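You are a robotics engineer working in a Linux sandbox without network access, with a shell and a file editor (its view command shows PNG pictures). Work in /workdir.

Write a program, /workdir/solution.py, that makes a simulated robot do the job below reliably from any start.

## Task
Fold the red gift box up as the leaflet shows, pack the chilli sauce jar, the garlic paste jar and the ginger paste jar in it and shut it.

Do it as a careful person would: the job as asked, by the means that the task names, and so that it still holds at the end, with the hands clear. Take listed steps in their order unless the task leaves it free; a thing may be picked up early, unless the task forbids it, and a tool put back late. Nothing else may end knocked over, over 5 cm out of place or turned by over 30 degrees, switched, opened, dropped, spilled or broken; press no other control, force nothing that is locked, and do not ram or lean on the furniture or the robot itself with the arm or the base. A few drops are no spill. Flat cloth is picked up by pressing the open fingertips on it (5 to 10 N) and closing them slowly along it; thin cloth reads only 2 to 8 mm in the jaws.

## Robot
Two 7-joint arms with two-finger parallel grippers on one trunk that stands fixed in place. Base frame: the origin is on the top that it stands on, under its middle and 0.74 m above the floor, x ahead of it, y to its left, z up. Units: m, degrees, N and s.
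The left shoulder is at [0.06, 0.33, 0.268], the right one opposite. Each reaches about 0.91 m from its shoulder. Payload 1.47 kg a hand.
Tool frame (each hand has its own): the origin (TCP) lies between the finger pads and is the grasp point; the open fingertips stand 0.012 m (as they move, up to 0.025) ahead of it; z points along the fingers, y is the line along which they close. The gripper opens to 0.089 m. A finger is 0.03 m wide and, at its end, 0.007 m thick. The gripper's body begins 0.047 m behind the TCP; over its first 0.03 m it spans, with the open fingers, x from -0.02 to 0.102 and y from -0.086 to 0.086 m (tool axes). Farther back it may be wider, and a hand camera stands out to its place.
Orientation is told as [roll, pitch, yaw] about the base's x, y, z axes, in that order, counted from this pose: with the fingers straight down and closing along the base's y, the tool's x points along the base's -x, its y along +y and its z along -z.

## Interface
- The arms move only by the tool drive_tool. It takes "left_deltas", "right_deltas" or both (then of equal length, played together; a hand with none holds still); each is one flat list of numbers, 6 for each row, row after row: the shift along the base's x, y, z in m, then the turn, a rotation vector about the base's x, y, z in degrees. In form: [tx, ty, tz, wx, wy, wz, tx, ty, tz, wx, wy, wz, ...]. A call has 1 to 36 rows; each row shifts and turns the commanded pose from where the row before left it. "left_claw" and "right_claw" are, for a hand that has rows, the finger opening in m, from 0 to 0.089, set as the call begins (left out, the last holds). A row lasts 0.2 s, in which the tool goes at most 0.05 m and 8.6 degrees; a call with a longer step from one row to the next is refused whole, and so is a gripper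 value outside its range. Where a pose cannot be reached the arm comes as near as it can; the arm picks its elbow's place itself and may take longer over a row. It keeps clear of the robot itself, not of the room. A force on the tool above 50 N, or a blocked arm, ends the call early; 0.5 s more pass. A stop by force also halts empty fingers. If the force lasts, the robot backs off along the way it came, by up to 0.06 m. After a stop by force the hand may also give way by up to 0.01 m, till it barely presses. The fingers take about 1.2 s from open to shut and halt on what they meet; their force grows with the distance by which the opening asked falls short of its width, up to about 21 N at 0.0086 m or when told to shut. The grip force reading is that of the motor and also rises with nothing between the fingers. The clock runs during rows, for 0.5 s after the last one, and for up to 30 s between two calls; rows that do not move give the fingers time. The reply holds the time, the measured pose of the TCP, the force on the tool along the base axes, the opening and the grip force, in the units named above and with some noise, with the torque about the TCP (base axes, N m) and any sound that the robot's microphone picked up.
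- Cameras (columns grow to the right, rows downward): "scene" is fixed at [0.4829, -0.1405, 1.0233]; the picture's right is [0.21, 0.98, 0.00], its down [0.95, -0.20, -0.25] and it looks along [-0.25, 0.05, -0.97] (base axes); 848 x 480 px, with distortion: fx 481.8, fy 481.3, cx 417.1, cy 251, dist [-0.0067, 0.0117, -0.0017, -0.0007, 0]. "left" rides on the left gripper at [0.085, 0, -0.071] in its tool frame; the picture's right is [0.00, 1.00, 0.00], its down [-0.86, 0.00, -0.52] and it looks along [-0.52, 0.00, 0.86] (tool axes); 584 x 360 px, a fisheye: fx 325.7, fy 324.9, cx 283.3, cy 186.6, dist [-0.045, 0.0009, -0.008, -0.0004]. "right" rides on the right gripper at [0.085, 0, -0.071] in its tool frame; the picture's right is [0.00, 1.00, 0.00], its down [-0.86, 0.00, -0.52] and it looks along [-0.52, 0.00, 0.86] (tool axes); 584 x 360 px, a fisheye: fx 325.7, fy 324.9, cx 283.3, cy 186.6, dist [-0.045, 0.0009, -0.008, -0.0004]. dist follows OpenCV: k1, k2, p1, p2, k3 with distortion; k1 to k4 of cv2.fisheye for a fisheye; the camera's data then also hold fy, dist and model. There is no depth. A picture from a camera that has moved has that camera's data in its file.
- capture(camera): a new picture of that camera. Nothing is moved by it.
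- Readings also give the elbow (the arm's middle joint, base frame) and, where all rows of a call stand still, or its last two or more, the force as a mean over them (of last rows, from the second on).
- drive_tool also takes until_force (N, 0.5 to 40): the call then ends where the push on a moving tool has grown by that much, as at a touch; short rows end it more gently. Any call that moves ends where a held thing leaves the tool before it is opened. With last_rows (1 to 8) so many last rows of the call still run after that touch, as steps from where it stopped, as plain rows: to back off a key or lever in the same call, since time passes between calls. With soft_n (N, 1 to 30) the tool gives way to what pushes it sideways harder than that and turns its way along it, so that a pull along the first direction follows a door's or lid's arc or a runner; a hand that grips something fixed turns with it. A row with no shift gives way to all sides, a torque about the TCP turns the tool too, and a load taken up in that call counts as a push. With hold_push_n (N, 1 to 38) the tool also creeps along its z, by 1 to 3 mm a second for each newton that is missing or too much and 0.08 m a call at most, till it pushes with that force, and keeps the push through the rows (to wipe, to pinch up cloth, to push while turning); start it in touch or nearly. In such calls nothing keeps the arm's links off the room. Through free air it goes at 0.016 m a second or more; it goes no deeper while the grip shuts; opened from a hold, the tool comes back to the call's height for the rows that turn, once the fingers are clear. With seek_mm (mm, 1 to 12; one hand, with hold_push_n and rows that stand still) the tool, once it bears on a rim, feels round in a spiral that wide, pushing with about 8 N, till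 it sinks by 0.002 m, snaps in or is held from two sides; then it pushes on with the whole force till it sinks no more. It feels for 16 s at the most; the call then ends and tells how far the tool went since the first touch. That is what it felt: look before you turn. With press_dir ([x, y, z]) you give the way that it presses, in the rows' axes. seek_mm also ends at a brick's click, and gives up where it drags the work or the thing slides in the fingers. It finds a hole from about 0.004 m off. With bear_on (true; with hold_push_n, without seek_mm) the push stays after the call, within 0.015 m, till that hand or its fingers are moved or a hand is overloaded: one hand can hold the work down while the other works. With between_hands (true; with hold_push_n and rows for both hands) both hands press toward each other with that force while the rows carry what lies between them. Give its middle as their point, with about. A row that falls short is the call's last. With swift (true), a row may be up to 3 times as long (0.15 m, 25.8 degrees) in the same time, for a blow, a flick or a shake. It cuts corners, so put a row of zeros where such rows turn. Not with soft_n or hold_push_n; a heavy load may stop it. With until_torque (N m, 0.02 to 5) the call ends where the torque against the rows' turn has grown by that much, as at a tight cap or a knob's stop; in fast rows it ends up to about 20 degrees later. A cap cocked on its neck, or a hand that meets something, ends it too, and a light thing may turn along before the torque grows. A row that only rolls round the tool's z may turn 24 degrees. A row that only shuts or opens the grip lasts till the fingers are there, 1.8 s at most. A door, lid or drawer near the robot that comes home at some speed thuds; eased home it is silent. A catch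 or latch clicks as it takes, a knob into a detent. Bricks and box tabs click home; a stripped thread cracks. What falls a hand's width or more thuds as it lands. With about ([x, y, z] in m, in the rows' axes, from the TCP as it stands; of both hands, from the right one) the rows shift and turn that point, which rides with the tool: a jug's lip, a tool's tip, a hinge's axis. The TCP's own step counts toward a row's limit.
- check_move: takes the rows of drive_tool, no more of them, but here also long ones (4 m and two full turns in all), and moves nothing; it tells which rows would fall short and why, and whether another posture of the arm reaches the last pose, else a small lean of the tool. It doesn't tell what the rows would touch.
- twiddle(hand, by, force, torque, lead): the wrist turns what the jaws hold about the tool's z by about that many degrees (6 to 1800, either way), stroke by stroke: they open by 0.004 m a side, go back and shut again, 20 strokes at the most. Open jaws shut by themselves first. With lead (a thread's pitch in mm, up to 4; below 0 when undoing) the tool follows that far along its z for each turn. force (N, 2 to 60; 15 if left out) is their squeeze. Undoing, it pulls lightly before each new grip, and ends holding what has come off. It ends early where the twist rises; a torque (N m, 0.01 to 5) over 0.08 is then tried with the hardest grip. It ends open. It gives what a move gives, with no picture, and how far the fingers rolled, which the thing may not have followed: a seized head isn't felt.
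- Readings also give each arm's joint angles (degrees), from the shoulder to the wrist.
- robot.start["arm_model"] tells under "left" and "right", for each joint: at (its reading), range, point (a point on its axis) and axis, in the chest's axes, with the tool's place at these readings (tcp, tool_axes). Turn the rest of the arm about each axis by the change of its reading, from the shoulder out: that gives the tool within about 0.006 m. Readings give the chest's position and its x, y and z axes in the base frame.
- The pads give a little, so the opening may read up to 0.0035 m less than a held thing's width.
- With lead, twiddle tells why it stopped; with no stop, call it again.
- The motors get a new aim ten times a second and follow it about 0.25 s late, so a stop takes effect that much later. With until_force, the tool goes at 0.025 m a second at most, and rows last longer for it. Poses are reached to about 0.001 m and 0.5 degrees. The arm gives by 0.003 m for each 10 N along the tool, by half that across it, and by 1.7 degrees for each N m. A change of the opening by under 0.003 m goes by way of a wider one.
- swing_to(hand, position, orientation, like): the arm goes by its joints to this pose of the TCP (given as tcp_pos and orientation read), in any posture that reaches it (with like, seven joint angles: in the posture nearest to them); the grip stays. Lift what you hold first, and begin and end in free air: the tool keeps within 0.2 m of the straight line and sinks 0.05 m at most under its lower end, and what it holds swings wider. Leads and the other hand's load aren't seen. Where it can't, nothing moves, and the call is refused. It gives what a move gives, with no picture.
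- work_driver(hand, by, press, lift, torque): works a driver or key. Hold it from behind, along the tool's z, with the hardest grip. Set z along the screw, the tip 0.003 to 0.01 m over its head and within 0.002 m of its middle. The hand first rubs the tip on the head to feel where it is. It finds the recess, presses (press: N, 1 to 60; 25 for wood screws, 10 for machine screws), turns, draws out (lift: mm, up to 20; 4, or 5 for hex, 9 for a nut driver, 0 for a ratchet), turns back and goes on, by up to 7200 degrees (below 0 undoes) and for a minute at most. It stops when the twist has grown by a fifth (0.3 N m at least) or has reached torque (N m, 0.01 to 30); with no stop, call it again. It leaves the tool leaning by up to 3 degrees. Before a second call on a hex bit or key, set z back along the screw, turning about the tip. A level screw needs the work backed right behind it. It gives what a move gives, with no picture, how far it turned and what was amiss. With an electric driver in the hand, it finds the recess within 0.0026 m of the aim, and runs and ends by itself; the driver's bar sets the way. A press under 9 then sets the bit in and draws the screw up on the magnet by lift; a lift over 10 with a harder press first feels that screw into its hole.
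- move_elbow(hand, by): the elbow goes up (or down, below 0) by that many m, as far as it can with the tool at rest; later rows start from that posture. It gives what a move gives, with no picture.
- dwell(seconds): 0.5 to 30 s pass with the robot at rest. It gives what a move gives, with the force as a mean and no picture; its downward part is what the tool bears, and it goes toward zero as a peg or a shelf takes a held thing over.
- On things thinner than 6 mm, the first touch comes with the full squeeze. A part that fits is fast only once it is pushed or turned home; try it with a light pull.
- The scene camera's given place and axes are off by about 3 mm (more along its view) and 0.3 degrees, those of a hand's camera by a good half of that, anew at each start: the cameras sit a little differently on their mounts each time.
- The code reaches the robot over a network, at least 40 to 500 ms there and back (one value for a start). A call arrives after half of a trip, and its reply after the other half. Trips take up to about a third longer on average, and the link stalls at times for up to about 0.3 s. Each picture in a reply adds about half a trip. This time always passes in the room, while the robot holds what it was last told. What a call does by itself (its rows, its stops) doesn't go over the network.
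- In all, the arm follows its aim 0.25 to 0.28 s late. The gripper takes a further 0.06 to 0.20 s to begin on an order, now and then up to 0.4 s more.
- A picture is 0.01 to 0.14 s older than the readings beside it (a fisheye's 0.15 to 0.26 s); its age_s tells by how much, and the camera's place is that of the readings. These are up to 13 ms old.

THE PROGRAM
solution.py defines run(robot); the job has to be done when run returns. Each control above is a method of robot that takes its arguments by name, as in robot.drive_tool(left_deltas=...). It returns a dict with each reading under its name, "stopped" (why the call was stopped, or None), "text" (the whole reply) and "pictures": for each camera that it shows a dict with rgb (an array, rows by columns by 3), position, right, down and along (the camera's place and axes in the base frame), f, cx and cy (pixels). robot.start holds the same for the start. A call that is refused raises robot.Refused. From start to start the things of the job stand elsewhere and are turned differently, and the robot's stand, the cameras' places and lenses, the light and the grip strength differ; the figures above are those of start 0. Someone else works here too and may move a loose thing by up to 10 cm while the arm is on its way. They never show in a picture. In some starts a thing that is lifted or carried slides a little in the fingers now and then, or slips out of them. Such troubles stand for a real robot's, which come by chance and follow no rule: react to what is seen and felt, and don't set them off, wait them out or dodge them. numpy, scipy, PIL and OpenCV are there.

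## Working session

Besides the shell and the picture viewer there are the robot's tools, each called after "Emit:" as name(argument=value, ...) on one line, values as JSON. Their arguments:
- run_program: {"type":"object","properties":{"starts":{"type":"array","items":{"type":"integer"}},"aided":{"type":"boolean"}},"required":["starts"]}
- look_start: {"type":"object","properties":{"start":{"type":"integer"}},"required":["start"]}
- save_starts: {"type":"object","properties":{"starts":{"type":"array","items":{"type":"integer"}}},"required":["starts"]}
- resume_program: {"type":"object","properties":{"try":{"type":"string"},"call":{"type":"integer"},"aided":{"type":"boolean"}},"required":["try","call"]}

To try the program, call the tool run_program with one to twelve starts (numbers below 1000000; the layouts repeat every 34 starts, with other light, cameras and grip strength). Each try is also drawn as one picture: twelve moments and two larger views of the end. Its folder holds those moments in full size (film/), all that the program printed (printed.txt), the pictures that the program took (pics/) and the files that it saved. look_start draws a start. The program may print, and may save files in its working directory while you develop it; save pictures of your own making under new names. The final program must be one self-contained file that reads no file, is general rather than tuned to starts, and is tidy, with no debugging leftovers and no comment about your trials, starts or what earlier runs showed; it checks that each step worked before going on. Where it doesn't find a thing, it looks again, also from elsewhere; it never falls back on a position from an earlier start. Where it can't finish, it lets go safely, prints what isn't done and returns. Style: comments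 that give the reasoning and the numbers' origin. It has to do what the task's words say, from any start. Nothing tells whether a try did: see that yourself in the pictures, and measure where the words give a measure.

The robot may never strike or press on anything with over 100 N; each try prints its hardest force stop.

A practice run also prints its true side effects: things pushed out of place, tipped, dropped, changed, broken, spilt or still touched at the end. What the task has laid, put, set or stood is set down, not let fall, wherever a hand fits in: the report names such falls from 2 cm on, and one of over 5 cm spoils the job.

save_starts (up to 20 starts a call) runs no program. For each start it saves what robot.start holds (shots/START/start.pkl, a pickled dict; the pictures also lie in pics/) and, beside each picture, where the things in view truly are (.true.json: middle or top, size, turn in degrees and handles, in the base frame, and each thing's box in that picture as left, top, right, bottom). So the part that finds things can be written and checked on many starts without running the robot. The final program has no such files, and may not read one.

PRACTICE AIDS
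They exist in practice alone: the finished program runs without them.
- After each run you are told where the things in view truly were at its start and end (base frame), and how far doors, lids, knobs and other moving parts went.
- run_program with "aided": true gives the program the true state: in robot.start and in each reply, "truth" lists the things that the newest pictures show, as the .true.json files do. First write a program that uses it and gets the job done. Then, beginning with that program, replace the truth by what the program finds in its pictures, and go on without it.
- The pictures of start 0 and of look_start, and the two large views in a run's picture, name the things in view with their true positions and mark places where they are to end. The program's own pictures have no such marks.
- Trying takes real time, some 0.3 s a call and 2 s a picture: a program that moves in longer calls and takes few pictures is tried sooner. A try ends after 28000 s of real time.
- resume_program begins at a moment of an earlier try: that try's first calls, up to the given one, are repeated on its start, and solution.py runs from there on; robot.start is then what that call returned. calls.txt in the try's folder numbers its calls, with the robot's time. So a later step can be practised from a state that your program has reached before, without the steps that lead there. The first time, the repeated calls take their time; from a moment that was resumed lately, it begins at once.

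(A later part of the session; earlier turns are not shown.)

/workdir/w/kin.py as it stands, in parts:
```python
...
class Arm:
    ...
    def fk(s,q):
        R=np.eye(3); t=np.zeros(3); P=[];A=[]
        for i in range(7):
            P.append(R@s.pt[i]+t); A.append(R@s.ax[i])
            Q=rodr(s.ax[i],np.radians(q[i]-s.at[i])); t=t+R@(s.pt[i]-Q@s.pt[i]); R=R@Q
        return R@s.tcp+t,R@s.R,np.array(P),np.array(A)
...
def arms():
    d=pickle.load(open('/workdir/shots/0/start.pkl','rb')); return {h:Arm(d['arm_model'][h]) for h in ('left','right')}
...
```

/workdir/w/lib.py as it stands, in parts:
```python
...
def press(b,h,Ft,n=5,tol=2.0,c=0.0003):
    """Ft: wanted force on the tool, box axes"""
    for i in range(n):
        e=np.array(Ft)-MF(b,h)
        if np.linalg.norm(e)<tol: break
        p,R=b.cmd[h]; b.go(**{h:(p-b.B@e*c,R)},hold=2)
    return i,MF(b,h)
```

Emit:
resume_program(try="016_start4", call=5, aided=true)

```text
start 4: the program ran to its end; ended at 55 s after 32 calls; force stops 0; side effects: gift is still touched; gift front is still touched; picture: runs/023_start4/film.png
truly, at the start (base frame, m): red gift box middle [0.264, -0.021, 0.002], turned 99.0 degrees; chilli sauce jar middle [0.22, 0.286, 0.02], turned 22.0 degrees; red gift box inside top [0.26, -0.021, 0.003], turned 99.0 degrees; garlic paste jar middle [0.348, 0.202, 0.02], turned -31.0 degrees; ginger paste jar middle [0.108, -0.225, 0.02], turned 117.0 degrees; red gift box left front ear middle [0.368, -0.126, 0.002], turned to -0.0 degrees (shut 90.0, open 0.0); red gift box left wall top middle [0.289, -0.186, 0.002], turned to 0.0 degrees (shut 90.0, open 0.0); red gift box left outer wall middle [0.283, -0.15, 0.002], turned to -0.0 degrees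 (shut 90.0, open 0.0); red gift box left inner wall middle [0.294, -0.22, 0.002], turned to 0.0 degrees (shut 90.0, open 0.0); red gift box front wall middle [0.351, -0.007, 0.002], turned to 0.0 degrees (shut 90.0, open 0.0); red gift box right front ear middle [0.332, 0.111, 0.002], turned to -0.0 degrees (shut 90.0, open 0.0); red gift box left back ear middle [0.195, -0.152, 0.002], turned to 0.0 degrees (shut 90.0, open 0.0); red gift box right inner wall middle [0.233, 0.179, 0.002], turned to 0.0 degrees (shut 90.0, open 0.0); red gift box right wall top middle [0.239, 0.144, 0.002], turned to 0.0 degrees (shut 90.0, open 0.0); red gift box right outer wall middle [0.244, 0.109, 0.002], turned to -0.0 degrees (shut 90.0, open 0.0); red gift box back wall middle [0.176, -0.034, 0.002], turned to -0.0 degrees (shut 90.0, open 0.0)
truly, at the end (base frame, m): red gift box middle [0.264, -0.021, 0.002], turned 99.0 degrees; chilli sauce jar middle [0.22, 0.286, 0.02], turned 22.0 degrees; red gift box inside top [0.26, -0.022, 0.003], turned 99.0 degrees; garlic paste jar middle [0.348, 0.202, 0.02], turned -31.0 degrees; ginger paste jar middle [0.108, -0.225, 0.02], turned 117.0 degrees; red gift box back wall middle [0.175, -0.035, 0.002], turned to 0.0 degrees (shut 90.0, open 0.0); red gift box front wall middle [0.335, -0.01, 0.029], turned to 60.1 degrees (shut 90.0, open 0.0); red gift box left front ear middle [0.353, -0.129, 0.029], turned to 0.0 degrees (shut 90.0, open 0.0); red gift box left back ear middle [0.195, -0.153, 0.002], turned to 0.0 degrees (shut 90.0, open 0.0); red gift box left outer wall middle [0.283, -0.151, 0.002], turned to 0.0 degrees (shut 90.0, open 0.0); red gift box left wall top middle [0.289, -0.186, 0.002], turned to -0.0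 degrees (shut 90.0, open 0.0); red gift box lid middle [0.089, -0.048, 0.002], turned to -0.0 degrees (shut 90.0, open 0.0); red gift box right back ear middle [0.159, 0.084, 0.002], turned to 0.0 degrees (shut 90.0, open 0.0); red gift box left lid wing middle [0.106, -0.157, 0.002], turned to 0.0 degrees (shut 90.0, open 0.0); red gift box right front ear middle [0.317, 0.108, 0.029], turned to -0.0 degrees (shut 90.0, open 0.0); red gift box right outer wall middle [0.244, 0.108, 0.002], turned to 0.0 degrees (shut 90.0, open 0.0)
truly, parts that move: red gift box left front ear turns from 90 (shut) to 0 (open) degrees: -0 at the start, -0 to -0 on the way, 0 at the end; red gift box left wall top turns from 90 (shut) to 0 (open) degrees: 0 at the start, 0 to 0 on the way, -0 at the end; red gift box left outer wall turns from 90 (shut) to 0 (open) degrees: -0 at the start, -0 to -0 on the way, 0 at the end; red gift box left inner wall turns from 90 (shut) to 0 (open) degrees: 0 at the start, 0 to 0 on the way, -0 at the end; red gift box front wall turns from 90 (shut) to 0 (open) degrees: 0 at the start, 0 to 60.1 on the way, 60.1 at the end; red gift box right front ear turns from 90 (shut) to 0 (open) degrees: -0 at the start, -0 to -0 on the way, -0 at the end; red gift box left back ear turns from 90 (shut) to 0 (open) degrees: 0 at the start, 0 to 0 on the way, 0 at the end; red gift box right inner wall turns from 90 (shut) to 0 (open) degrees: 0 at the start, 0 to 0 on the way, 0 at the end
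(array([ 0.2638, -0.0206,  0.    ]), np.float64(98.61962554203532))
[2.3 0.7 6.4]
(1, array([ 2.3,  0.5, 13.1]))
SHORT left [-0.0001 -0.006   0.0145] time_s: 20.5
left_tcp_pos: [0.2357, -0.0564, 0.0287]
left_orientation: [-8.4, 8.9, 98.5]
left_wrist_force: [-5.7, 1.2, 27.4]
left_mean force: [-6.07, 1.91, 26.7]
left_ft_torque: [0.33, 0.16, 0.11]
left_width: 0.0001
left_grip_force: 21.6
left_joint angles: [60.8, 10.8, 3.3, 146.5, -27.5, 13.1, 9.5]

SHORT left [ 0.0002 -0.0067  0.0155] time_s: 22.0
left_tcp_pos: [0.2357, -0.0563, 0.0287]
left_orientation: [-8.5, 9.1, 98.5]
left_wrist_force: [-4.2, 0.7, 27.9]
left_mean force: [-5.09, 1.36, 28.04]
left_ft_torque: [0.37, 0.1, 0.07]
left_width: 0.0001
left_grip_force: 21.9
left_joint angles: [61.0, 10.8, 3.1, 146.6, -27.8, 12.9, 9.8]

SHORT left [ 0.0002 -0.0073  0.0161] time_s: 23.5
left_tcp_pos: [0.2357, -0.0563, 0.0287]
left_orientation: [-8.5, 9.1, 98.5]
left_wrist_force: [-6.4, 1.5, 31.4]
left_mean force: [-5.71, 0.9, 30.19]
left_ft_torque: [0.39, 0.17, 0.1]
left_width: 0.0001
left_grip_force: 22.0
left_joint angles: [60.8, 10.8, 3.2, 146.7, -27.7, 12.8, 9.6]
l
(4, array([ 1.7,  5.5, 30.2])) [-35.   29.4   4.3] [ -0.2223   7.3029 -16.0542]
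-1 0 [-35.2  -0.9  -0.1] [-0.6  0.4  2. ] [ 1.9  6.  30.5]
1.5 0.1 [-35.3  -0.6   0. ] [ 0.2 -3.8  0.5] [ 1.5  6.1 30.1]
4.0 -0.65 [-35.3  -0.6   1. ] [-0.6 -7.5 -0.2] [ 1.8  5.9 30.4]
6.5 -2.4 [-35.4  -0.5   0.9] [ -0.7 -10.5   0.1] [ 1.8  5.8 29.9]
7.4 -3.57 [-35.3  -0.4   0.4] [ -1.8 -11.9   2.1] [ 1.7  5.8 30.2]
8.0 6.2 [ -1.3 -13.   -0.7] N 12.8 T 2.1 edge in card [0.1 0.3] 7.4 [ 1.8  6.  30.2]
16.0 13.1 [ -0.7 -12.9  -0.6] N 12.4 T 3.5 edge in card [0.  0.3] 7.145491105206235 [ 1.6  6.1 30.2]
24.0 21.0 [ -0.7 -13.1   0.2] N 12.3 T 4.5 edge in card [-0.1  0.1] 7.017001347174938 [ 1.5  6.  30.1]
32.0 28.7 [ -0.9 -12.3   2. ] N 11.7 T 4.2 edge in card [0.  0.3] 6.926528194068217 [ 1.6  6.3 30.2]
40.0 36.7 [ -0.6 -12.3   4.4] N 12.5 T 3.8 edge in card [-0.3  0.4] 7.0017247515286805 [ 2.1  6.3 30.4]
48.0 44.4 [ -2.5 -12.1   6.6] N 13.3 T 3.8 edge in card [0.  0.1] 6.8543074302615405 [ 1.7  6.1 30.3]
56.0 52.4 [ -4.1 -10.6   8.2] N 13.0 T 3.4 edge in card [-0.3  0.4] 6.475438188978001 [ 1.9  6.4 30.1]
64.0 60.1 [ -4.5 -10.1   9.8] N 13.5 T 3.9 edge in card [-0.2  0.3] 6.186144045118201 [ 1.7  6.7 30.1]
```

```bash
cd /workdir
python3 - <<'E'
import sys; sys.path.insert(0,'w')
from kin import *
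np.set_printoptions(precision=4,suppress=True)
A=arms()
p,R,P,ax=A['left'].fk(np.zeros(7)); print(p,R); print(P); print(ax); print(A['left'].rng)
p,R,P,ax=A['right'].fk(np.zeros(7)); print(p,R); print(P); print(ax)
E
```

```text
[-0.0411  0.33    1.1503] [[-1.      0.0002  0.    ]
 [-0.0002 -1.      0.    ]
 [ 0.      0.      1.    ]]
[[ 0.06    0.33    0.2679]
 [ 0.06    0.33    0.2679]
 [ 0.06    0.33    0.561 ]
 [ 0.1125  0.33    0.561 ]
 [ 0.035   0.33    0.9035]
 [ 0.035   0.33    0.9035]
 [-0.041   0.33    1.0005]]
[[ 0.      0.     -1.    ]
 [-0.      1.      0.    ]
 [-0.      0.     -1.    ]
 [-0.0001  1.     -0.    ]
 [-0.0001  0.     -1.    ]
 [-0.0001  1.     -0.    ]
 [-0.     -0.     -1.    ]]
[[-175.  175.]
 [-116.  118.]
 [-175.  175.]
 [  -3.  181.]
 [-175.  175.]
 [ -95.  178.]
 [-175.  175.]]
[-0.0408 -0.33    1.1503] [[-1.     -0.      0.0001]
 [ 0.     -1.     -0.    ]
 [ 0.0001 -0.      1.    ]]
[[ 0.06   -0.33    0.2679]
 [ 0.06   -0.33    0.2679]
 [ 0.0601 -0.33    0.5609]
 [ 0.1125 -0.33    0.561 ]
 [ 0.0351 -0.33    0.9036]
 [ 0.0351 -0.33    0.9036]
 [-0.0409 -0.33    1.0005]]
[[ 0.      0.      1.    ]
 [-0.0001  1.      0.    ]
 [ 0.     -0.      1.    ]
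 [ 0.      1.      0.    ]
 [ 0.0001 -0.      1.    ]
 [ 0.0001  1.     -0.0001]
 [ 0.0001 -0.      1.    ]]
```

View /workdir/runs/023_start4/film.png

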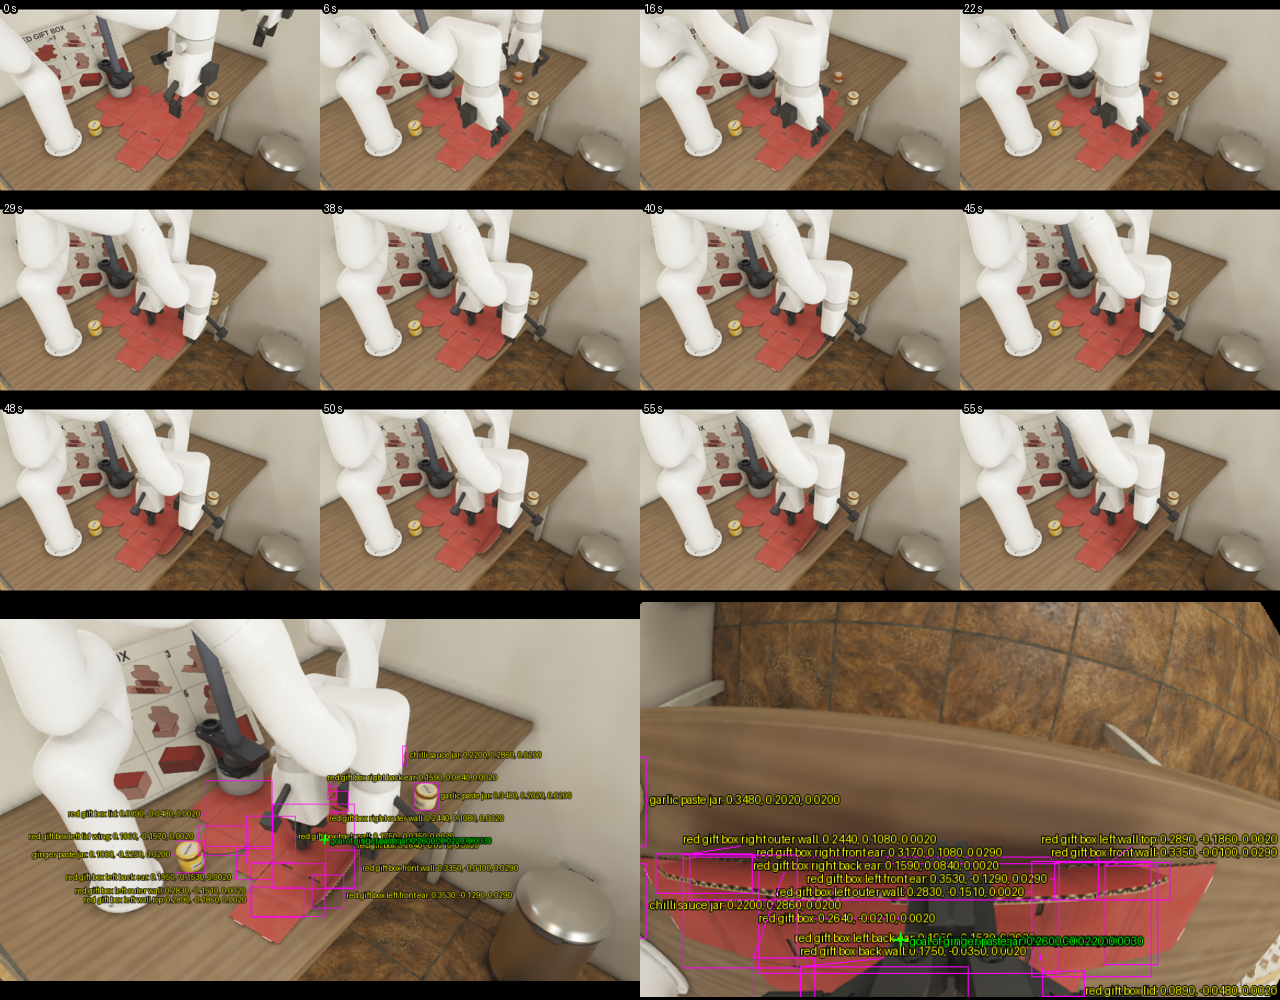

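```bash
cd /workdir; cat > w/lib.py <<'E'
import numpy as np, cv2, json, pickle
from scipy.spatial.transform import Rotation as Rot
np.set_printoptions(precision=4,suppress=True,linewidth=200)
R0=np.diag([-1.,1,-1]); TIP=0.0243
def rpy(r,p,y): return Rot.from_euler('xyz',[r,p,y],degrees=True).as_matrix()@R0
def to_rpy(R): return Rot.from_matrix(R@R0).as_euler('xyz',degrees=True)
def rv(v): return Rot.from_rotvec(np.asarray(v,float),degrees=True).as_matrix()
def unit(v): v=np.asarray(v,float); return v/np.linalg.norm(v)
def aim(z,x):
    z=unit(z); x=np.asarray(x,float); x=unit(x-z*(x@z)); return np.column_stack([x,np.cross(z,x),z])
sin=lambda a:np.sin(np.radians(a)); cos=lambda a:np.cos(np.radians(a)); tan=lambda a:np.tan(np.radians(a))
OTHER={'left':'right','right':'left'}
class Bot:
    def __init__(s,robot):
        s.r=robot; s.last=robot.start; s.truth={}; s.fresh={}; s.note(robot.start); s.sync(); s.m=1
    def sync(s): s.cmd={h:s.pose(h) for h in OTHER}
    def pose(s,h): return np.array(s.last[h+'_tcp_pos'],float), rpy(*s.last[h+'_orientation'])
    def note(s,o):
        if 'left_tcp_pos' in o: s.last=o
        t=o.get('truth')
        if t and o.get('pictures'):
            s.fresh={x['name'].replace('red gift box ',''):x for x in t}; s.truth.update(s.fresh)
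    def cap(s,c):
        o=s.r.capture(camera=c); s.note(o); return o['pictures'][c]
    def go(s,moves,v=0.03,w=7.0,claw={},hold=0,**kw):
        """moves: hand -> (p,R) or list of them"""
        W={h:(x if isinstance(x,list) else [x]) for h,x in moves.items()}
        n=max(len(x) for x in W.values())
        cur={h:s.cmd[h] for h in W}; rows={h:[] for h in W}
        for i in range(n):
            k=1; seg={}
            for h in W:
                p,R=W[h][min(i,len(W[h])-1)]
                d=p-cur[h][0]; r=Rot.from_matrix(R@cur[h][1].T).as_rotvec(degrees=True)
                seg[h]=(d,r); k=max(k,int(np.ceil(np.linalg.norm(d)/v-1e-6)),int(np.ceil(np.linalg.norm(r)/w-1e-6)))
                cur[h]=(np.array(p,float),R)
            for h in W: rows[h]+=[np.r_[seg[h][0]/k,seg[h][1]/k]]*k
        for h in W: rows[h]+=[np.zeros(6)]*hold
        N=len(next(iter(rows.values())))
        for a in range(0,N,36):
            args={h+'_deltas':[float(x) for x in np.ravel(rows[h][a:a+36])] for h in W}
            args.update({h+'_claw':float(c) for h,c in claw.items()})
            o=s.r.drive_tool(**args,**kw); s.note(o)
            if o['stopped']:
                print('STOP',o['stopped']); s.sync(); return o
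        for h in W:
            s.cmd[h]=cur[h]
            e=np.linalg.norm(s.pose(h)[0]-cur[h][0])
            if e>0.004+0.0007*np.linalg.norm(s.F(h)): print('SHORT',h,np.round(s.pose(h)[0]-cur[h][0],4),s.last[h+'_joint angles'],o['text'].split('chest axes')[-1][60:400])
        return o
    def mv(s,h,*P,claw=None,**kw): return s.go({h:list(P) or [s.cmd[h]]},claw={} if claw is None else {h:claw},**kw)
    def rel(s,h,u,v,z): p,R=s.cmd[h]; return (p+s.D(u,v,z)/1000,R)
    def back(s,h,d): p,R=s.cmd[h]; return (p-R[:,2]*d/1000,R)
    def swing(s,h,p,R,like):
        o=s.r.swing_to(hand=h,position=[float(x) for x in p],orientation=[float(x) for x in to_rpy(R)],like=like); s.note(o); s.cmd[h]=(np.array(p,float),R); return o
    def F(s,h): return np.linalg.inv(s.B)@np.array(s.last.get(h+'_mean force',s.last[h+'_wrist_force']))
    def box(s):
        """box frame from truth (least squares over what is fixed to the floor)"""
        t=s.fresh if 'red gift box' in s.fresh else s.truth
        loc={'left outer wall':(-.0983,0),'right outer wall':(.0983,0),'front wall':(0,-.0565),'back wall':(0,.0565)}
        A=[(0,0)]; W=[t['red gift box']['centre'][:2]]
        for k in loc:
            if k in t: A.append(loc[k]); W.append(t[k]['pivot'][:2])
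        A=np.array(A,float)@[1,1j]; W=np.array(W)@[1,1j]
        a0=np.radians(t['red gift box']['yaw'])
        z=((W-W.mean())*np.conj(A-A.mean())).sum()+0.008*np.exp(1j*a0); a=np.angle(z)
        c=(W-A*np.exp(1j*a)).mean()
        s.setbox([c.real,c.imag,0],np.degrees(a)); return s.c,np.degrees(a)
    def setbox(s,c,yaw): s.c=np.array(c,float); s.yaw=yaw; s.B=rv([0,0,yaw])@np.diag([s.m,1,1])
    def mirror(s,m):
        s.m=m; s.setbox(s.c,s.yaw); return ('right','left') if m>0 else ('left','right')
    def P(s,u,v,z): return s.c+s.B@np.array([u,v,z])/1000
    def D(s,u,v,z): return s.B@np.array([u,v,z],float)
    def R(s,lu,lv,cam):
        """fingers down, top of the hand leaning lu, lv degrees; camera towards angle cam (0=+u, 90=+v)"""
        return aim(-s.D(tan(lu),tan(lv),1),s.D(cos(cam),sin(cam),0))
    def at(s,q,R,off=(0,0,TIP*1000)): return (s.P(*q)-R@np.array(off)/1000,R)
    def loc(s,h,off=(0,0,TIP*1000)):
        p,R=s.pose(h); return np.round(s.B.T@(p+R@np.array(off)/1000-s.c)*1000,1)
    def angles(s):
        return ' '.join(f"{''.join(w[0] for w in k.split()).upper() if k!='lid' else 'LID'}={x['now']:.0f}" for k,x in sorted(s.fresh.items()) if 'now' in x and abs(x['now'])>0.5)
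    def log(s,tag,*cams):
        F={h:np.round(s.F(h),1) for h in OTHER}; fr={}
        for c in cams: s.cap(c); fr.update(s.fresh)
        if cams: s.fresh=fr
        t=s.truth['red gift box']
        print(tag,'| L',s.loc('left'),F['left'],'R',s.loc('right'),F['right'],'|',*((t['centre'],t['yaw'],t['tilt'],s.angles()) if cams else ()))
    def press(s,h,Ft,n=6,tol=2.0):
        for i in range(n):
            e=np.array(Ft)-s.F(h)
            if np.linalg.norm(e)<tol: break
            s.mv(h,s.rel(h,*(-e*[0.35,0.35,0.45])),hold=2)
    def pin(s,h,u,v,R,Ft,z=3):
        s.mv(h,s.at((u,v,z+9),R),claw=0); s.mv(h,s.at((u,v,z-2),R),v=0.005,hold=2); s.press(h,Ft)
    def unpin(s,h,up=60):
        p,R=s.pose(h); R=s.cmd[h][1]; s.mv(h,(p+[0,0,0.004],R),(p-R[:,2]*up/1000,R))
E
cat > w/steps.py <<'E'
EDGE=(-14.5,0,TIP*1000)
def lift_edge(b,h,hinge,out,L,R,N,upto,off=EDGE):
    """hinge: (u,v) in line with the finger; out: unit (u,v) from hinge to free edge"""
    out=np.array([*out,0.]); H=np.array([*hinge,0.]); up=np.array([0,0,1.])
    def at(t,pre,z): return b.at(H+(L-pre)*(out*cos(t)+up*sin(t))+up*z,R,off)
    b.mv(h,at(0,-5,25),claw=0); b.mv(h,at(0,-5,2),v=0.01,hold=1)
    z=0.2; pre=-2
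    for i in range(14):
        b.mv(h,at(0,pre,z),hold=2); f=b.F(h)@out
        if f>N-1: break
        d=min(2.5,(N-f)*0.6); pre+=d; z-=b.loc(h,off)[2]-0.2+(0.25*d if f>1.5 else 0)
    print('edge',i,round(pre,1),round(z,1),b.loc(h,off),np.round(b.F(h),1))
    t0=0
    for t in np.linspace(0,upto,4)[1:]:
        b.mv(h,*[at(x,pre,z) for x in np.linspace(t0,t,5)[1:]],hold=2); t0=t
        n=b.F(h)@(out*cos(t)+up*sin(t)); pre+=(N-n)*0.3; print(' lift',t,round(n,1))
def home(b):
    b.swing('left',[0.34,0.16,0.2],rpy(0,0,130),[30,0,0,110,0,70,-30])
    b.swing('right',[0.34,-0.16,0.2],rpy(0,0,-130),[30,0,0,110,0,70,-30])
def front_wall(b):
    A,B=b.mirror(1 if b.c[1]<0.03 else -1)
    RB=b.R(8,5,180); RA=b.R(0,0,-90)
    b.go({A:b.at((-110,-150,120),RA),B:b.at((10,28,70),RB)},claw={A:0,B:0})
    b.pin(B,10,28,RB,[0,5,30]); b.log('pin')
    lift_edge(b,A,(-35,-56.5),(0,-1),65,RA,12,48)
    b.mv(A,b.at((-35,-75,47),b.R(0,-12,-90),EDGE),b.at((-35,-41,48),b.R(0,-22,-90),EDGE),v=0.008,hold=2); b.log('fw','scene')
    b.mv(A,b.at((-35,-115,60),b.R(0,-12,-90),EDGE),v=0.015); b.unpin(B,90); b.log('fw rel','scene')
PSI=68
def wall_grip(b,phi=0,up=0,u=-45):
    R=b.R(0,PSI-90,0)
    return b.at((u,56.5-113*cos(phi)-(25+up)*cos(PSI),1.5+113*sin(phi)+(25+up)*sin(PSI)),R)
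def drag(b,A,c,yaw,n=6,**kw):
    c0,y0=b.c,b.yaw; W=[]
    for t in np.linspace(0,1,n+1)[1:]:
        b.setbox(c0+t*(np.array(c)-c0),y0+t*(yaw-y0)); W.append(wall_grip(b,**kw))
    b.mv(A,*W,v=0.012,w=4)
def back_wall(b):
    A,B=b.mirror(b.m); m=b.m
    b.go({A:[b.rel(A,0,-20,50),wall_grip(b,up=60)],B:(np.array([0.25,0.2*m,0.2]),b.cmd[B][1])},claw={A:0.04})
    b.mv(A,wall_grip(b),v=0.015); b.mv(A,claw=0,hold=5); print('grip',b.last[A+'_width']); b.log('grip','scene')
    drag(b,A,[0.35,0.02*m,0],90); b.log('drag','scene')
    RB=b.R(5,14,180)
    b.mv(B,b.at((30,103,60),RB)); b.pin(B,30,103,RB,[0,0,20]); b.log('pin')
    for T in (30,55,78):
        b.mv(A,*[wall_grip(b,p) for p in np.linspace(T-25,T,6)[1:]],v=0.012,hold=2); b.log(f'floor {T}','scene')
    b.mv(A,*[wall_grip(b,p) for p in np.linspace(78,40,6)[1:]],v=0.012,hold=2); b.log('floor 40')
    b.unpin(B,40); b.mv(B,(np.array([0.28,0.26*m,0.22]),b.R(0,0,180)))
    b.mv(A,*[wall_grip(b,p) for p in np.linspace(40,0,6)[1:]],v=0.012,hold=2); b.log('floor 0','scene')
    drag(b,A,[0.305,0.02*m,0],90,n=2); b.log('drag','scene')
    RB=b.R(5,-5,180)
    b.mv(B,b.at((210,30,60),RB)); b.pin(B,210,30,RB,[0,0,25]); b.log('pin')
    b.mv(A,claw=0.04,hold=3); b.mv(A,wall_grip(b,up=70)); b.log('let go','scene')
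E
cat > w/e9.py <<'E'
def run(robot):
    b=Bot(robot); b.cap('scene'); print(b.box())
    home(b); front_wall(b); b.box(); back_wall(b)
E
cat > mk.sh <<'E'
#!/bin/bash
cat w/lib.py w/steps.py "$@" > solution.py; python3 -m py_compile solution.py
E
./mk.sh w/e9.py
```

```text
(no output)
```

Emit:
run_program(starts=[7], aided=true)

```text
start 7: the program ran to its end; ended at 113 s after 65 calls; force stops 1, the hardest at 50 N; side effects: gift left inner is still touched; picture: runs/024_start7/film.png
truly, at the start (base frame, m): red gift box middle [0.271, 0.104, 0.002], turned 108.0 degrees; chilli sauce jar middle [0.332, 0.442, 0.02], turned 41.0 degrees; red gift box inside top [0.267, 0.103, 0.003], turned 108.0 degrees; garlic paste jar middle [0.227, 0.437, 0.02], turned 171.0 degrees; ginger paste jar middle [0.085, -0.189, 0.02], turned -48.0 degrees; red gift box left front ear middle [0.392, 0.018, 0.002], turned to -0.0 degrees (shut 90.0, open 0.0); red gift box left wall top middle [0.323, -0.054, 0.002], turned to 0.0 degrees (shut 90.0, open 0.0); red gift box left outer wall middle [0.312, -0.02, 0.002], turned to -0.0 degrees (shut 90.0, open 0.0); red gift box left inner wall middle [0.335, -0.088, 0.002], turned to 0.0 degrees (shut 90.0, open 0.0); red gift box front wall middle [0.355, 0.132, 0.002], turned to 0.0 degrees (shut 90.0, open 0.0); red gift box left back ear middle [0.226, -0.037, 0.002], turned to 0.0 degrees (shut 90.0, open 0.0); red gift box right inner wall middle [0.207, 0.296, 0.002], turned to 0.0 degrees (shut 90.0, open 0.0); red gift box right front ear middle [0.316, 0.246, 0.002], turned to -0.0 degrees (shut 90.0, open 0.0); red gift box right wall top middle [0.218, 0.263, 0.002], turned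 to 0.0 degrees (shut 90.0, open 0.0); red gift box back wall middle [0.186, 0.076, 0.002], turned to -0.0 degrees (shut 90.0, open 0.0); red gift box right outer wall middle [0.23, 0.228, 0.002], turned to -0.0 degrees (shut 90.0, open 0.0)
truly, at the end (base frame, m): red gift box middle [0.304, -0.019, 0.002], turned 90.0 degrees; chilli sauce jar middle [0.332, 0.442, 0.02], turned 41.0 degrees; red gift box inside top [0.3, -0.019, 0.003], turned 90.0 degrees; garlic paste jar middle [0.227, 0.437, 0.02], turned 171.0 degrees; ginger paste jar middle [0.085, -0.189, 0.02], turned -48.0 degrees; red gift box left inner wall middle [0.305, -0.221, 0.002], turned to 0.2 degrees (shut 90.0, open 0.0); red gift box left wall top middle [0.305, -0.186, 0.002], turned to -0.1 degrees (shut 90.0, open 0.0); red gift box left outer wall middle [0.305, -0.15, 0.002], turned to -0.1 degrees (shut 90.0, open 0.0); red gift box left back ear middle [0.221, -0.139, 0.017], turned to 1.3 degrees (shut 90.0, open 0.0); red gift box front wall middle [0.39, -0.018, 0.015], turned to 24.3 degrees (shut 90.0, open 0.0); red gift box right front ear middle [0.388, 0.102, 0.014], turned to -0.1 degrees (shut 90.0, open 0.0); red gift box left front ear middle [0.39, -0.138, 0.015], turned to 0.0 degrees (shut 90.0, open 0.0); red gift box left lid wing middle [0.143, -0.131, 0.06], turned to 1.0 degrees (shut 90.0, open 0.0); red gift box right outer wall middle [0.303, 0.112, 0.002], turned to 0.3 degrees (shut 90.0, open 0.0); red gift box right wall top middle [0.303, 0.148, 0.002], turned to 0.1 degrees (shut 90.0, open 0.0); red gift box back wall middle [0.219, -0.019, 0.017], turned to 28.8 degrees (shut 90.0, open 0.0)
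truly, parts that move: red gift box left front ear turns from 90 (shut) to 0 (open) degrees: -0 at the start, -0 to -0 on the way, 0 at the end; red gift box left wall top turns from 90 (shut) to 0 (open) degrees: 0 at the start, -0.2 to 0.4 on the way, -0.1 at the end; red gift box left outer wall turns from 90 (shut) to 0 (open) degrees: -0 at the start, -0.1 to 1.1 on the way, -0.1 at the end; red gift box left inner wall turns from 90 (shut) to 0 (open) degrees: 0 at the start, 0 to 0.5 on the way, 0.2 at the end; red gift box front wall turns from 90 (shut) to 0 (open) degrees: 0 at the start, -8.4 to 110.8 on the way, 24.3 at the end; red gift box left back ear turns from 90 (shut) to 0 (open) degrees: 0 at the start, 0 to 1.3 on the way, 1.3 at the end; red gift box right inner wall turns from 90 (shut) to 0 (open) degrees: 0 at the start, 0 to 0 on the way, -0 at the end; red gift box right front ear turns from 90 (shut) to 0 (open) degrees: -0 at the start, -0.1 to -0 on the way, -0.1 at the end
(array([0.271, 0.104, 0.   ]), np.float64(108.3317122547148))
STOP stopped in row 2 (right hand): the force on the tool passed its limit at 50 N (the readings are from after the stop); the commanded pose is now the measured one
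pin | L [-110.2 -150.6  121.1] [0.  0.4 0.1] R [ 8.2 24.7  4.8] [-0.9  4.8 28.6] |
SHORT left [-0.0025  0.0005 -0.0038] [31.5, 1.4, -7.4, 150.9, 0.6, 27.8, 42.1] , 1.0]]
stops so far: 1, the hardest at 50 N
edge 2 3.0 -0.8 [ -35.  -124.1    0.1] [ -3.1 -11.4   0.9]
 lift 16.0 11.7
 lift 32.0 10.1
 lift 48.0 10.7
fw | L [-34.  -55.3  44.1] [-1.4 -1.8  6. ] R [ 8.3 25.   4.8] [-0.5  4.9 28.5] | [0.272, 0.107, 0.002] 109.0 0 FW=111
fw rel | L [ -35.8 -129.1   56.2] [-0.4  0.5  0.5] R [21.2 32.9 92.9] [-0.4  0.4  0.2] | [0.272, 0.106, 0.002] 109.0 0 FW=58
grip 0.0029
grip | L [-43.  -65.1  26.1] [0.6 0.9 3.6] R [281.6 118.1 175.9] [0.  0.2 0. ] | [0.271, 0.105, 0.002] 109.0 0 FW=67
drag | L [-43.9 -64.   26. ] [-1.5 -0.5  4.3] R [178.5  99.9 175.9] [-0.7 -0.2 -0.9] | [0.348, -0.02, 0.002] 90.0 0 FW=68
pin | L [-44.1 -64.4  26.3] [-0.7 -0.4  0.1] R [ 40.6 109.3   3.2] [11.3  9.  41. ] |
floor 30 | L [-44.3 -50.4  81. ] [ 1.2 -0.  -3.2] R [ 40.5 109.3   3.2] [11.9  8.7 45.8] | [0.341, -0.019, 0.029] 90.0 29 BW=28 FW=39 LBE=1 LLW=1 LOW=1 LID=1
floor 55 | L [-44.2 -18.5 117.3] [-1.5 -2.1 -2.1] R [ 40.4 109.2   3.3] [12.   8.3 45.1] | [0.325, -0.019, 0.047] 90.0 53 BW=53 FW=15 LBE=1 LLW=1 LOW=1 LID=1
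floor 78 | L [-44.   23.2 136.6] [-2.3 -1.8 -2.8] R [ 40.3 109.2   3.2] [11.4  8.3 44. ] | [0.305, -0.019, 0.057] 90.0 77 BW=77 FW=-8 LBE=1 LLW=1 LOW=1 LID=1
floor 40 | L [-44.5 -40.2  96.9] [ 0.2  1.7 -1.2] R [ 40.1 109.    3.3] [11.2  7.9 43.1] |
floor 0 | L [-44.3 -65.7  26.2] [-0.4  0.4  3.3] R [241.1  69.7 195.7] [ 0.4 -0.   0. ] | [0.349, -0.019, 0.002] 90.0 0 BW=32 FW=67 LLW=1 LOW=1
drag | L [-44.5 -66.   26.1] [-0.4 -1.2  1.3] R [241.   24.7 195.7] [ 0.1 -0.   0.5] | [0.304, -0.019, 0.002] 90.0 0 BW=31 FW=67 LOW=1
pin | L [-44.5 -66.6  26.2] [-1.  -0.5  0.1] R [208.3  29.4   3.7] [ 2.6  0.5 28.4] |
let go | L [-43.5 -90.7  90.2] [ 0.5  0.1 -0.2] R [208.2  29.4   3.7] [ 2.   0.4 28.2] | [0.304, -0.019, 0.002] 90.0 0 BW=29 FW=24 LBE=1 LLW=1
```

```bash
cd /workdir; cat > w/e10.py <<'E'
def run(robot):
    b=Bot(robot); b.cap('scene'); b.box(); A,B=b.mirror(-1)
    for (u,v,lu,lv) in ((10,28,8,5),(10,28,0,0),(10,28,10,0),(10,28,0,10),(30,90,5,14),(30,90,0,14),(30,90,0,0)):
        R=b.R(lu,lv,180); z0=3+14.5*abs(sin(lu))+6.5*abs(sin(lv))
        b.mv(B,b.at((u,v,25),R),claw=0); b.mv(B,b.at((u,v,z0+2),R),v=0.01,hold=2)
        print('pin',u,v,lu,lv)
        for d in (2,5,8,11):
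            o=b.mv(B,b.at((u,v,z0-d),R),v=0.003,hold=3); print('  ',d,b.loc(B)-[u,v,z0],np.round(b.F(B),1),np.round(b.B.T@b.last[B+'_wrist_force'],1),b.last[B+'_orientation'])
            if o['stopped'] or b.F(B)[2]>30: break
        b.unpin(B,20)
    print(b.last[B+'_joint angles'])
E
./mk.sh w/e10.py; head -8 runs/024_start7/calls.txt
```

```text
1 0.2 s capture
2 4.4 s swing_to
3 7.9 s swing_to
4 10.8 s drive_tool
5 12.0 s drive_tool
6 13.9 s drive_tool
7 15.1 s drive_tool
8 16.5 s drive_tool
```

Emit:
resume_program(try="024_start7", call=4, aided=true)

```text
start 7: the program ran to its end; ended at 90 s after 50 calls; force stops 0; side effects: none; picture: runs/025_start7/film.png
truly, at the start (base frame, m): red gift box middle [0.271, 0.104, 0.002], turned 108.0 degrees; chilli sauce jar middle [0.332, 0.442, 0.02], turned 41.0 degrees; red gift box inside top [0.267, 0.103, 0.003], turned 108.0 degrees; garlic paste jar middle [0.227, 0.437, 0.02], turned 171.0 degrees; ginger paste jar middle [0.085, -0.189, 0.02], turned -48.0 degrees; red gift box left front ear middle [0.392, 0.018, 0.002], turned to -0.0 degrees (shut 90.0, open 0.0); red gift box left wall top middle [0.323, -0.054, 0.002], turned to 0.0 degrees (shut 90.0, open 0.0); red gift box left outer wall middle [0.312, -0.02, 0.002], turned to -0.0 degrees (shut 90.0, open 0.0); red gift box left inner wall middle [0.335, -0.088, 0.002], turned to 0.0 degrees (shut 90.0, open 0.0); red gift box front wall middle [0.355, 0.132, 0.002], turned to 0.0 degrees (shut 90.0, open 0.0); red gift box left back ear middle [0.226, -0.037, 0.002], turned to 0.0 degrees (shut 90.0, open 0.0); red gift box right inner wall middle [0.207, 0.296, 0.002], turned to 0.0 degrees (shut 90.0, open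 0.0); red gift box right front ear middle [0.316, 0.246, 0.002], turned to -0.0 degrees (shut 90.0, open 0.0); red gift box right wall top middle [0.218, 0.263, 0.002], turned to 0.0 degrees (shut 90.0, open 0.0); red gift box back wall middle [0.186, 0.076, 0.002], turned to -0.0 degrees (shut 90.0, open 0.0); red gift box right outer wall middle [0.23, 0.228, 0.002], turned to -0.0 degrees (shut 90.0, open 0.0)
truly, at the end (base frame, m): red gift box middle [0.273, 0.108, 0.002], turned 108.0 degrees; chilli sauce jar middle [0.332, 0.442, 0.02], turned 41.0 degrees; red gift box inside top [0.269, 0.107, 0.003], turned 108.0 degrees; garlic paste jar middle [0.227, 0.437, 0.02], turned 171.0 degrees; ginger paste jar middle [0.085, -0.189, 0.02], turned -48.0 degrees; red gift box back wall middle [0.188, 0.08, 0.002], turned to -0.0 degrees (shut 90.0, open 0.0); red gift box left back ear middle [0.227, -0.033, 0.002], turned to 0.1 degrees (shut 90.0, open 0.0); red gift box lid middle [0.105, 0.052, 0.002], turned to 0.0 degrees (shut 90.0, open 0.0); red gift box left lid wing middle [0.14, -0.053, 0.002], turned to 0.1 degrees (shut 90.0, open 0.0); red gift box left outer wall middle [0.314, -0.016, 0.002], turned to 0.0 degrees (shut 90.0, open 0.0); red gift box right front ear middle [0.318, 0.25, 0.002], turned to 0.0 degrees (shut 90.0, open 0.0); red gift box right back ear middle [0.152, 0.194, 0.002], turned to 0.0 degrees (shut 90.0, open 0.0); red gift box left wall top middle [0.325, -0.05, 0.002], turned to -0.0 degrees (shut 90.0, open 0.0); red gift box right lid wing middle [0.07, 0.158, 0.002], turned to 0.1 degrees (shut 90.0, open 0.0); red gift box tuck flap middle [0.026, 0.026, 0.002], turned to -0.0 degrees (shut 90.0, open 0.0);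 red gift box front wall middle [0.357, 0.136, 0.002], turned to 0.0 degrees (shut 90.0, open 0.0)
truly, parts that move: red gift box left front ear turns from 90 (shut) to 0 (open) degrees: -0 at the start, -0 to -0 on the way, 0 at the end; red gift box left wall top turns from 90 (shut) to 0 (open) degrees: 0 at the start, 0 to 0 on the way, -0 at the end; red gift box left outer wall turns from 90 (shut) to 0 (open) degrees: -0 at the start, -0 to -0 on the way, 0 at the end; red gift box left inner wall turns from 90 (shut) to 0 (open) degrees: 0 at the start, 0 to 0 on the way, 0 at the end; red gift box front wall turns from 90 (shut) to 0 (open) degrees: 0 at the start, 0 to 0 on the way, 0 at the end; red gift box left back ear turns from 90 (shut) to 0 (open) degrees: 0 at the start, 0 to 0.1 on the way, 0.1 at the end; red gift box right inner wall turns from 90 (shut) to 0 (open) degrees: 0 at the start, 0 to 0 on the way, 0 at the end; red gift box right front ear turns from 90 (shut) to 0 (open) degrees: -0 at the start, -0 to -0 on the way, 0 at the end
pin 10 28 8 5
   2 [-1.     -0.8    -0.4845] [-0.1 -0.1  2.1] [-0.1 -0.4  1.6] [5.1, 7.9, -70.6]
   5 [-1.1    -0.9    -0.8845] [1.4 1.8 9.1] [2.  2.3 9.2] [5.1, 7.8, -70.7]
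   8 [-1.     -0.9    -0.9845] [ 2.6  4.  14.5] [ 2.9  4.5 14. ] [5.1, 7.7, -70.8]
   11 [-1.2    -0.9    -0.9845] [ 4.2  5.4 18.9] [ 4.2  5.2 20.2] [5.1, 7.6, -70.8]
pin 10 28 0 0
   2 [-2.2  0.   0.1] [0.3 0.1 1.4] [ 0.1 -0.2  1.4] [-0.1, 0.2, -71.7]
   5 [-2.2  0.  -0.1] [1.1 2.7 8.7] [1.3 3.  8.9] [-0.1, 0.3, -71.6]
   8 [-2.3  0.  -0.2] [ 2.8  4.5 13.5] [ 2.8  3.8 13.4] [-0.2, 0.2, -71.6]
   11 [-2.3 -0.2 -0.3] [ 6.   7.2 22.9] [ 5.8  6.3 22.7] [-0.2, 0.2, -71.7]
pin 10 28 10 0
   2 [-0.9     0.6     0.3821] [-0.1  0.   0.9] [-0.8  0.1  0.9] [-0.1, 10.2, -71.7]
   5 [-1.2     0.      0.0821] [1.  2.5 7.3] [0.7 2.4 7.6] [-0.1, 10.1, -71.7]
   8 [-1.4    -0.3    -0.3179] [ 3.3  4.  14. ] [ 3.1  4.2 14.1] [-0.1, 9.9, -71.7]
   11 [-2.3    -0.7    -0.4179] [ 6.1  5.6 20.8] [ 5.7  5.8 20.9] [0.0, 9.8, -71.7]
pin 10 28 0 10
   2 [-1.4    -1.2     0.0713] [-0.1  0.1  0.3] [ 0.2  0.5 -0.9] [10.0, 0.4, -71.4]
   5 [-1.7    -1.5    -0.8287] [2.4 1.4 6. ] [2.2 1.6 6.5] [10.0, 0.3, -71.5]
   8 [-2.1    -1.8    -1.0287] [ 3.8  2.9 11. ] [ 3.1  2.9 11. ] [10.0, 0.4, -71.5]
   11 [-2.9    -2.2    -1.3287] [ 4.3  4.4 16.3] [ 3.8  3.6 17.1] [10.1, 0.5, -71.5]
pin 30 90 5 14
   2 [-0.2     0.4    -0.7363] [ 0.1 -0.2  0.3] [-0.5  0.2 -0.3] [14.1, 4.8, -70.3]
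   5 [-0.6    -0.2    -1.3363] [0.6 1.8 3.6] [0.9 2.2 3.3] [14.1, 4.8, -70.3]
   8 [-0.6    -0.3    -1.8363] [ 3.5  2.4 12. ] [ 3.1  2.7 12.8] [14.2, 4.6, -70.4]
   11 [-0.6    -0.1    -1.8363] [ 6.8  3.5 20.5] [ 7.5  3.7 20.8] [14.3, 4.5, -70.5]
pin 30 90 0 14
   2 [-1.4     1.     -0.3725] [ 0.4 -0.1  0.4] [-1.   0.1  0.6] [14.1, 0.1, -71.3]
   5 [-1.6     1.     -1.1725] [1.1 1.7 6.4] [1.  1.6 6.8] [14.1, 0.2, -71.3]
   8 [-1.8     0.6    -1.5725] [ 4.1  4.5 14.5] [ 3.5  5.4 15. ] [14.1, 0.1, -71.3]
   11 [-1.9     0.5    -1.6725] [ 6.   4.4 19.5] [ 5.8  3.3 19.5] [14.2, 0.1, -71.3]
pin 30 90 0 0
   2 [-1.1 -0.8  0.1] [-0.1  0.1  0. ] [ 0.9 -0.3  0.1] [0.1, -0.1, -71.3]
   5 [-2.1 -1.2 -0.1] [ 2.  -0.1  6.9] [1.7 0.9 7.3] [0.2, -0.1, -71.4]
   8 [-2.1 -1.2 -0.2] [ 4.9  2.4 13.9] [ 5.3  2.7 15.2] [0.1, -0.1, -71.4]
   11 [-2.2 -1.2 -0.4] [ 6.2  4.4 21.2] [ 6.1  4.5 21.3] [0.1, 0.1, -71.4]
[79.8, 7.5, -9.2, 142.6, 2.3, 29.9, -39.8]
```

View /workdir/runs/024_start7/film.png

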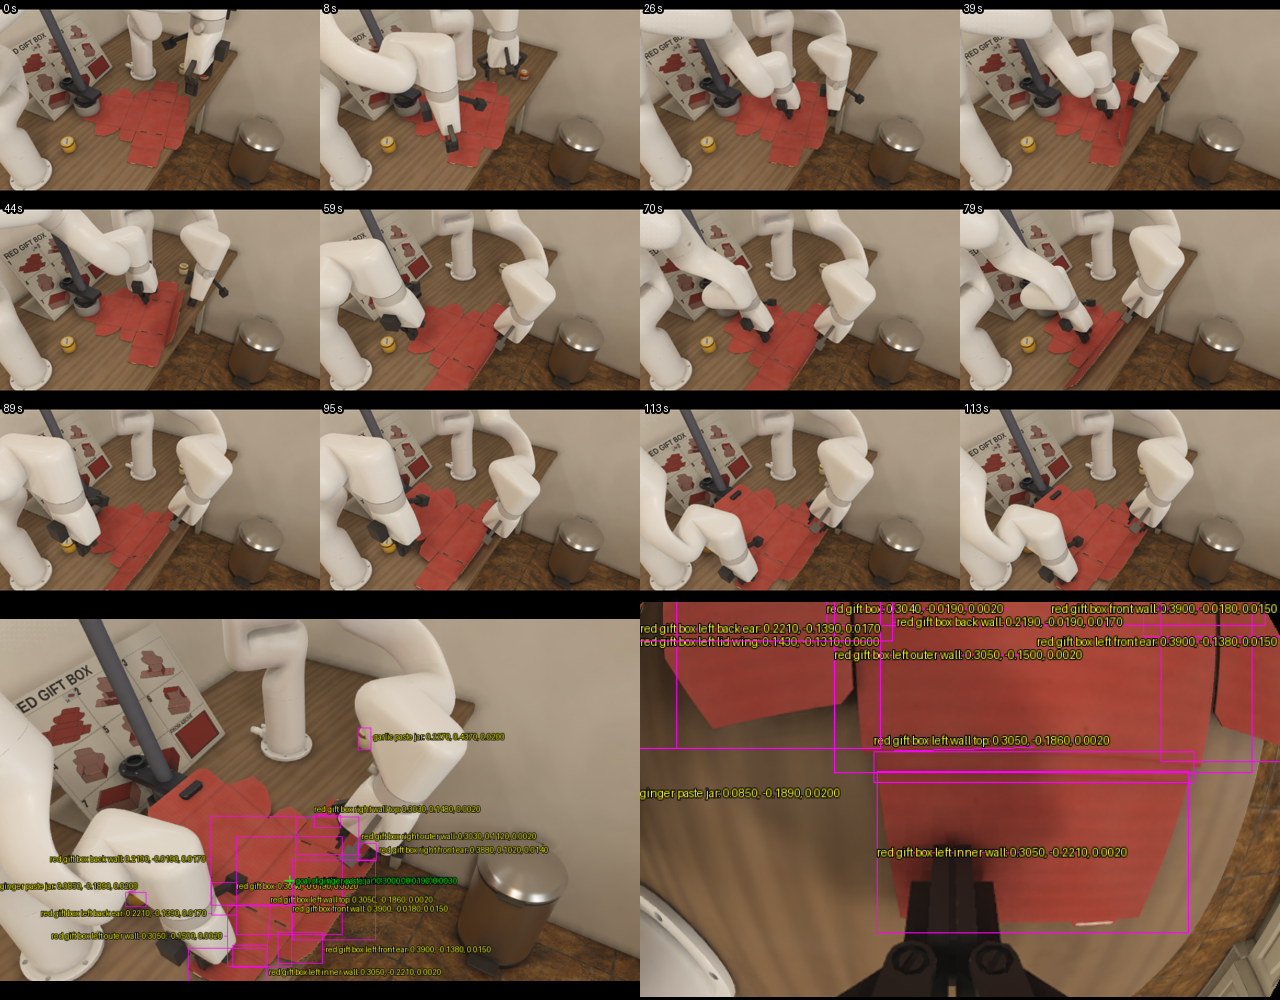

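```bash
cd /workdir
python3 - <<'E'
s=open('w/lib.py').read()
s=s.replace("[0.35,0.35,0.45]","[0.14,0.14,0.4]").replace("n=6,tol=2.0","n=7,tol=2.5")
open('w/lib.py','w').write(s)
s=open('w/steps.py').read()
a=s.index('PSI=68')
s=s[:a]+'''PSI=68
def wall_grip(b,phi=0,up=0,u=-45):
    psi=PSI+max(0,phi-40)/4
    return b.at((u,56.5-113*cos(phi)-(25+up)*cos(psi),1.5+113*sin(phi)+(25+up)*sin(psi)),b.R(0,psi-90,0))
def drag(b,A,c,yaw,n=6,**kw):
    c0,y0=b.c,b.yaw; W=[]
    for t in np.linspace(0,1,n+1)[1:]:
        b.setbox(c0+t*(np.array(c)-c0),y0+t*(yaw-y0)); W.append(wall_grip(b,**kw))
    b.mv(A,*W,v=0.012,w=4)
def back_wall(b):
    A,B=b.mirror(b.m); m=b.m
    b.go({A:[b.rel(A,0,-20,50),wall_grip(b,up=60)],B:(np.array([0.25,0.2*m,0.2]),b.cmd[B][1])},claw={A:0.04})
    b.mv(A,wall_grip(b),v=0.015); b.mv(A,claw=0,hold=5); print('grip',b.last[A+'_width'])
    drag(b,A,[0.35,0.04*m,0],90); b.log('drag')
    RB=b.R(0,17,180)
    b.mv(B,b.at((20,106,60),RB)); b.pin(B,20,106,RB,[0,0,18]); b.log('pin')
    b.mv(A,*[wall_grip(b,p) for p in np.linspace(0,88,16)[1:]],v=0.012,hold=2); b.log('floor','scene')
    b.mv(A,*[wall_grip(b,p) for p in np.linspace(88,46,8)[1:]],v=0.012,hold=2)
    b.unpin(B,40); b.mv(B,(np.array([0.28,0.26*m,0.22]),b.R(0,0,180)))
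    b.mv(A,*[wall_grip(b,p) for p in np.linspace(46,0,7)[1:]],v=0.012)
    drag(b,A,[0.305,0.04*m,0],90,n=2)
    RB=b.R(0,-5,180)
    b.mv(B,b.at((208,30,60),RB)); b.pin(B,208,30,RB,[0,0,25]); b.log('pin')
    b.mv(A,claw=0.04,hold=3); b.mv(A,wall_grip(b,up=70)); b.log('let go','scene')
def bw(t,u,r,n=0):
    """point of the back wall's plane: r from the hinge, n outside of the outer face"""
    return (u,56.5+r*cos(t)+(n+1.5)*sin(t),1.5+r*sin(t)-(n+1.5)*cos(t))
def fw(t,u,r,n=0):
    q=bw(t,u,r,n); return (q[0],-q[1],q[2])
def overfold_back(b):
    A,B=b.mirror(b.m)
    R=b.R(-4,0,-90); E=(14.5,0,TIP*1000)
    b.mv(A,b.at((-150,-40,200),R),b.at((-135,150,190),R),claw=0)
    def at(t,drop,back=0):
        u,v,z=bw(t,-132,156); return b.at((u,v+back,z-drop),R,E)
    b.mv(A,at(35,-45,12),at(35,22,12),v=0.015); b.log('behind','scene')
    b.mv(A,*[at(t,np.interp(t,[35,50,90],[22,18,15])) for t in np.linspace(35,90,10)],v=0.015,hold=2); b.log('90','scene')
    b.mv(A,*[b.at(bw(t,np.interp(t,[90,130],[-132,-115]),141),R,E) for t in np.linspace(90,140,9)],v=0.015,hold=2); b.log('140','scene')
    R=b.R(0,0,-45); b.mv(A,b.at(bw(140,-80,125,6),R),v=0.01)
    R=b.R(0,5,0); b.mv(A,b.at(bw(138,-50,90,3),R),b.at(bw(137,-40,54,3),R),v=0.01,hold=2); b.log('down','scene')
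    for t in (145,155,165,172,180,188):
        b.mv(A,b.at(bw(t,-40,54,2),R),v=0.004,hold=2); b.log(f'{t}','scene')
        if np.linalg.norm(b.F(A))>27: break
'''
open('w/steps.py','w').write(s)
E
cat > w/e9.py <<'E'
def run(robot):
    b=Bot(robot); b.cap('scene'); print(b.box())
    home(b); front_wall(b); b.box(); back_wall(b); overfold_back(b)
E
./mk.sh w/e9.py
```

```text
(no output)
```

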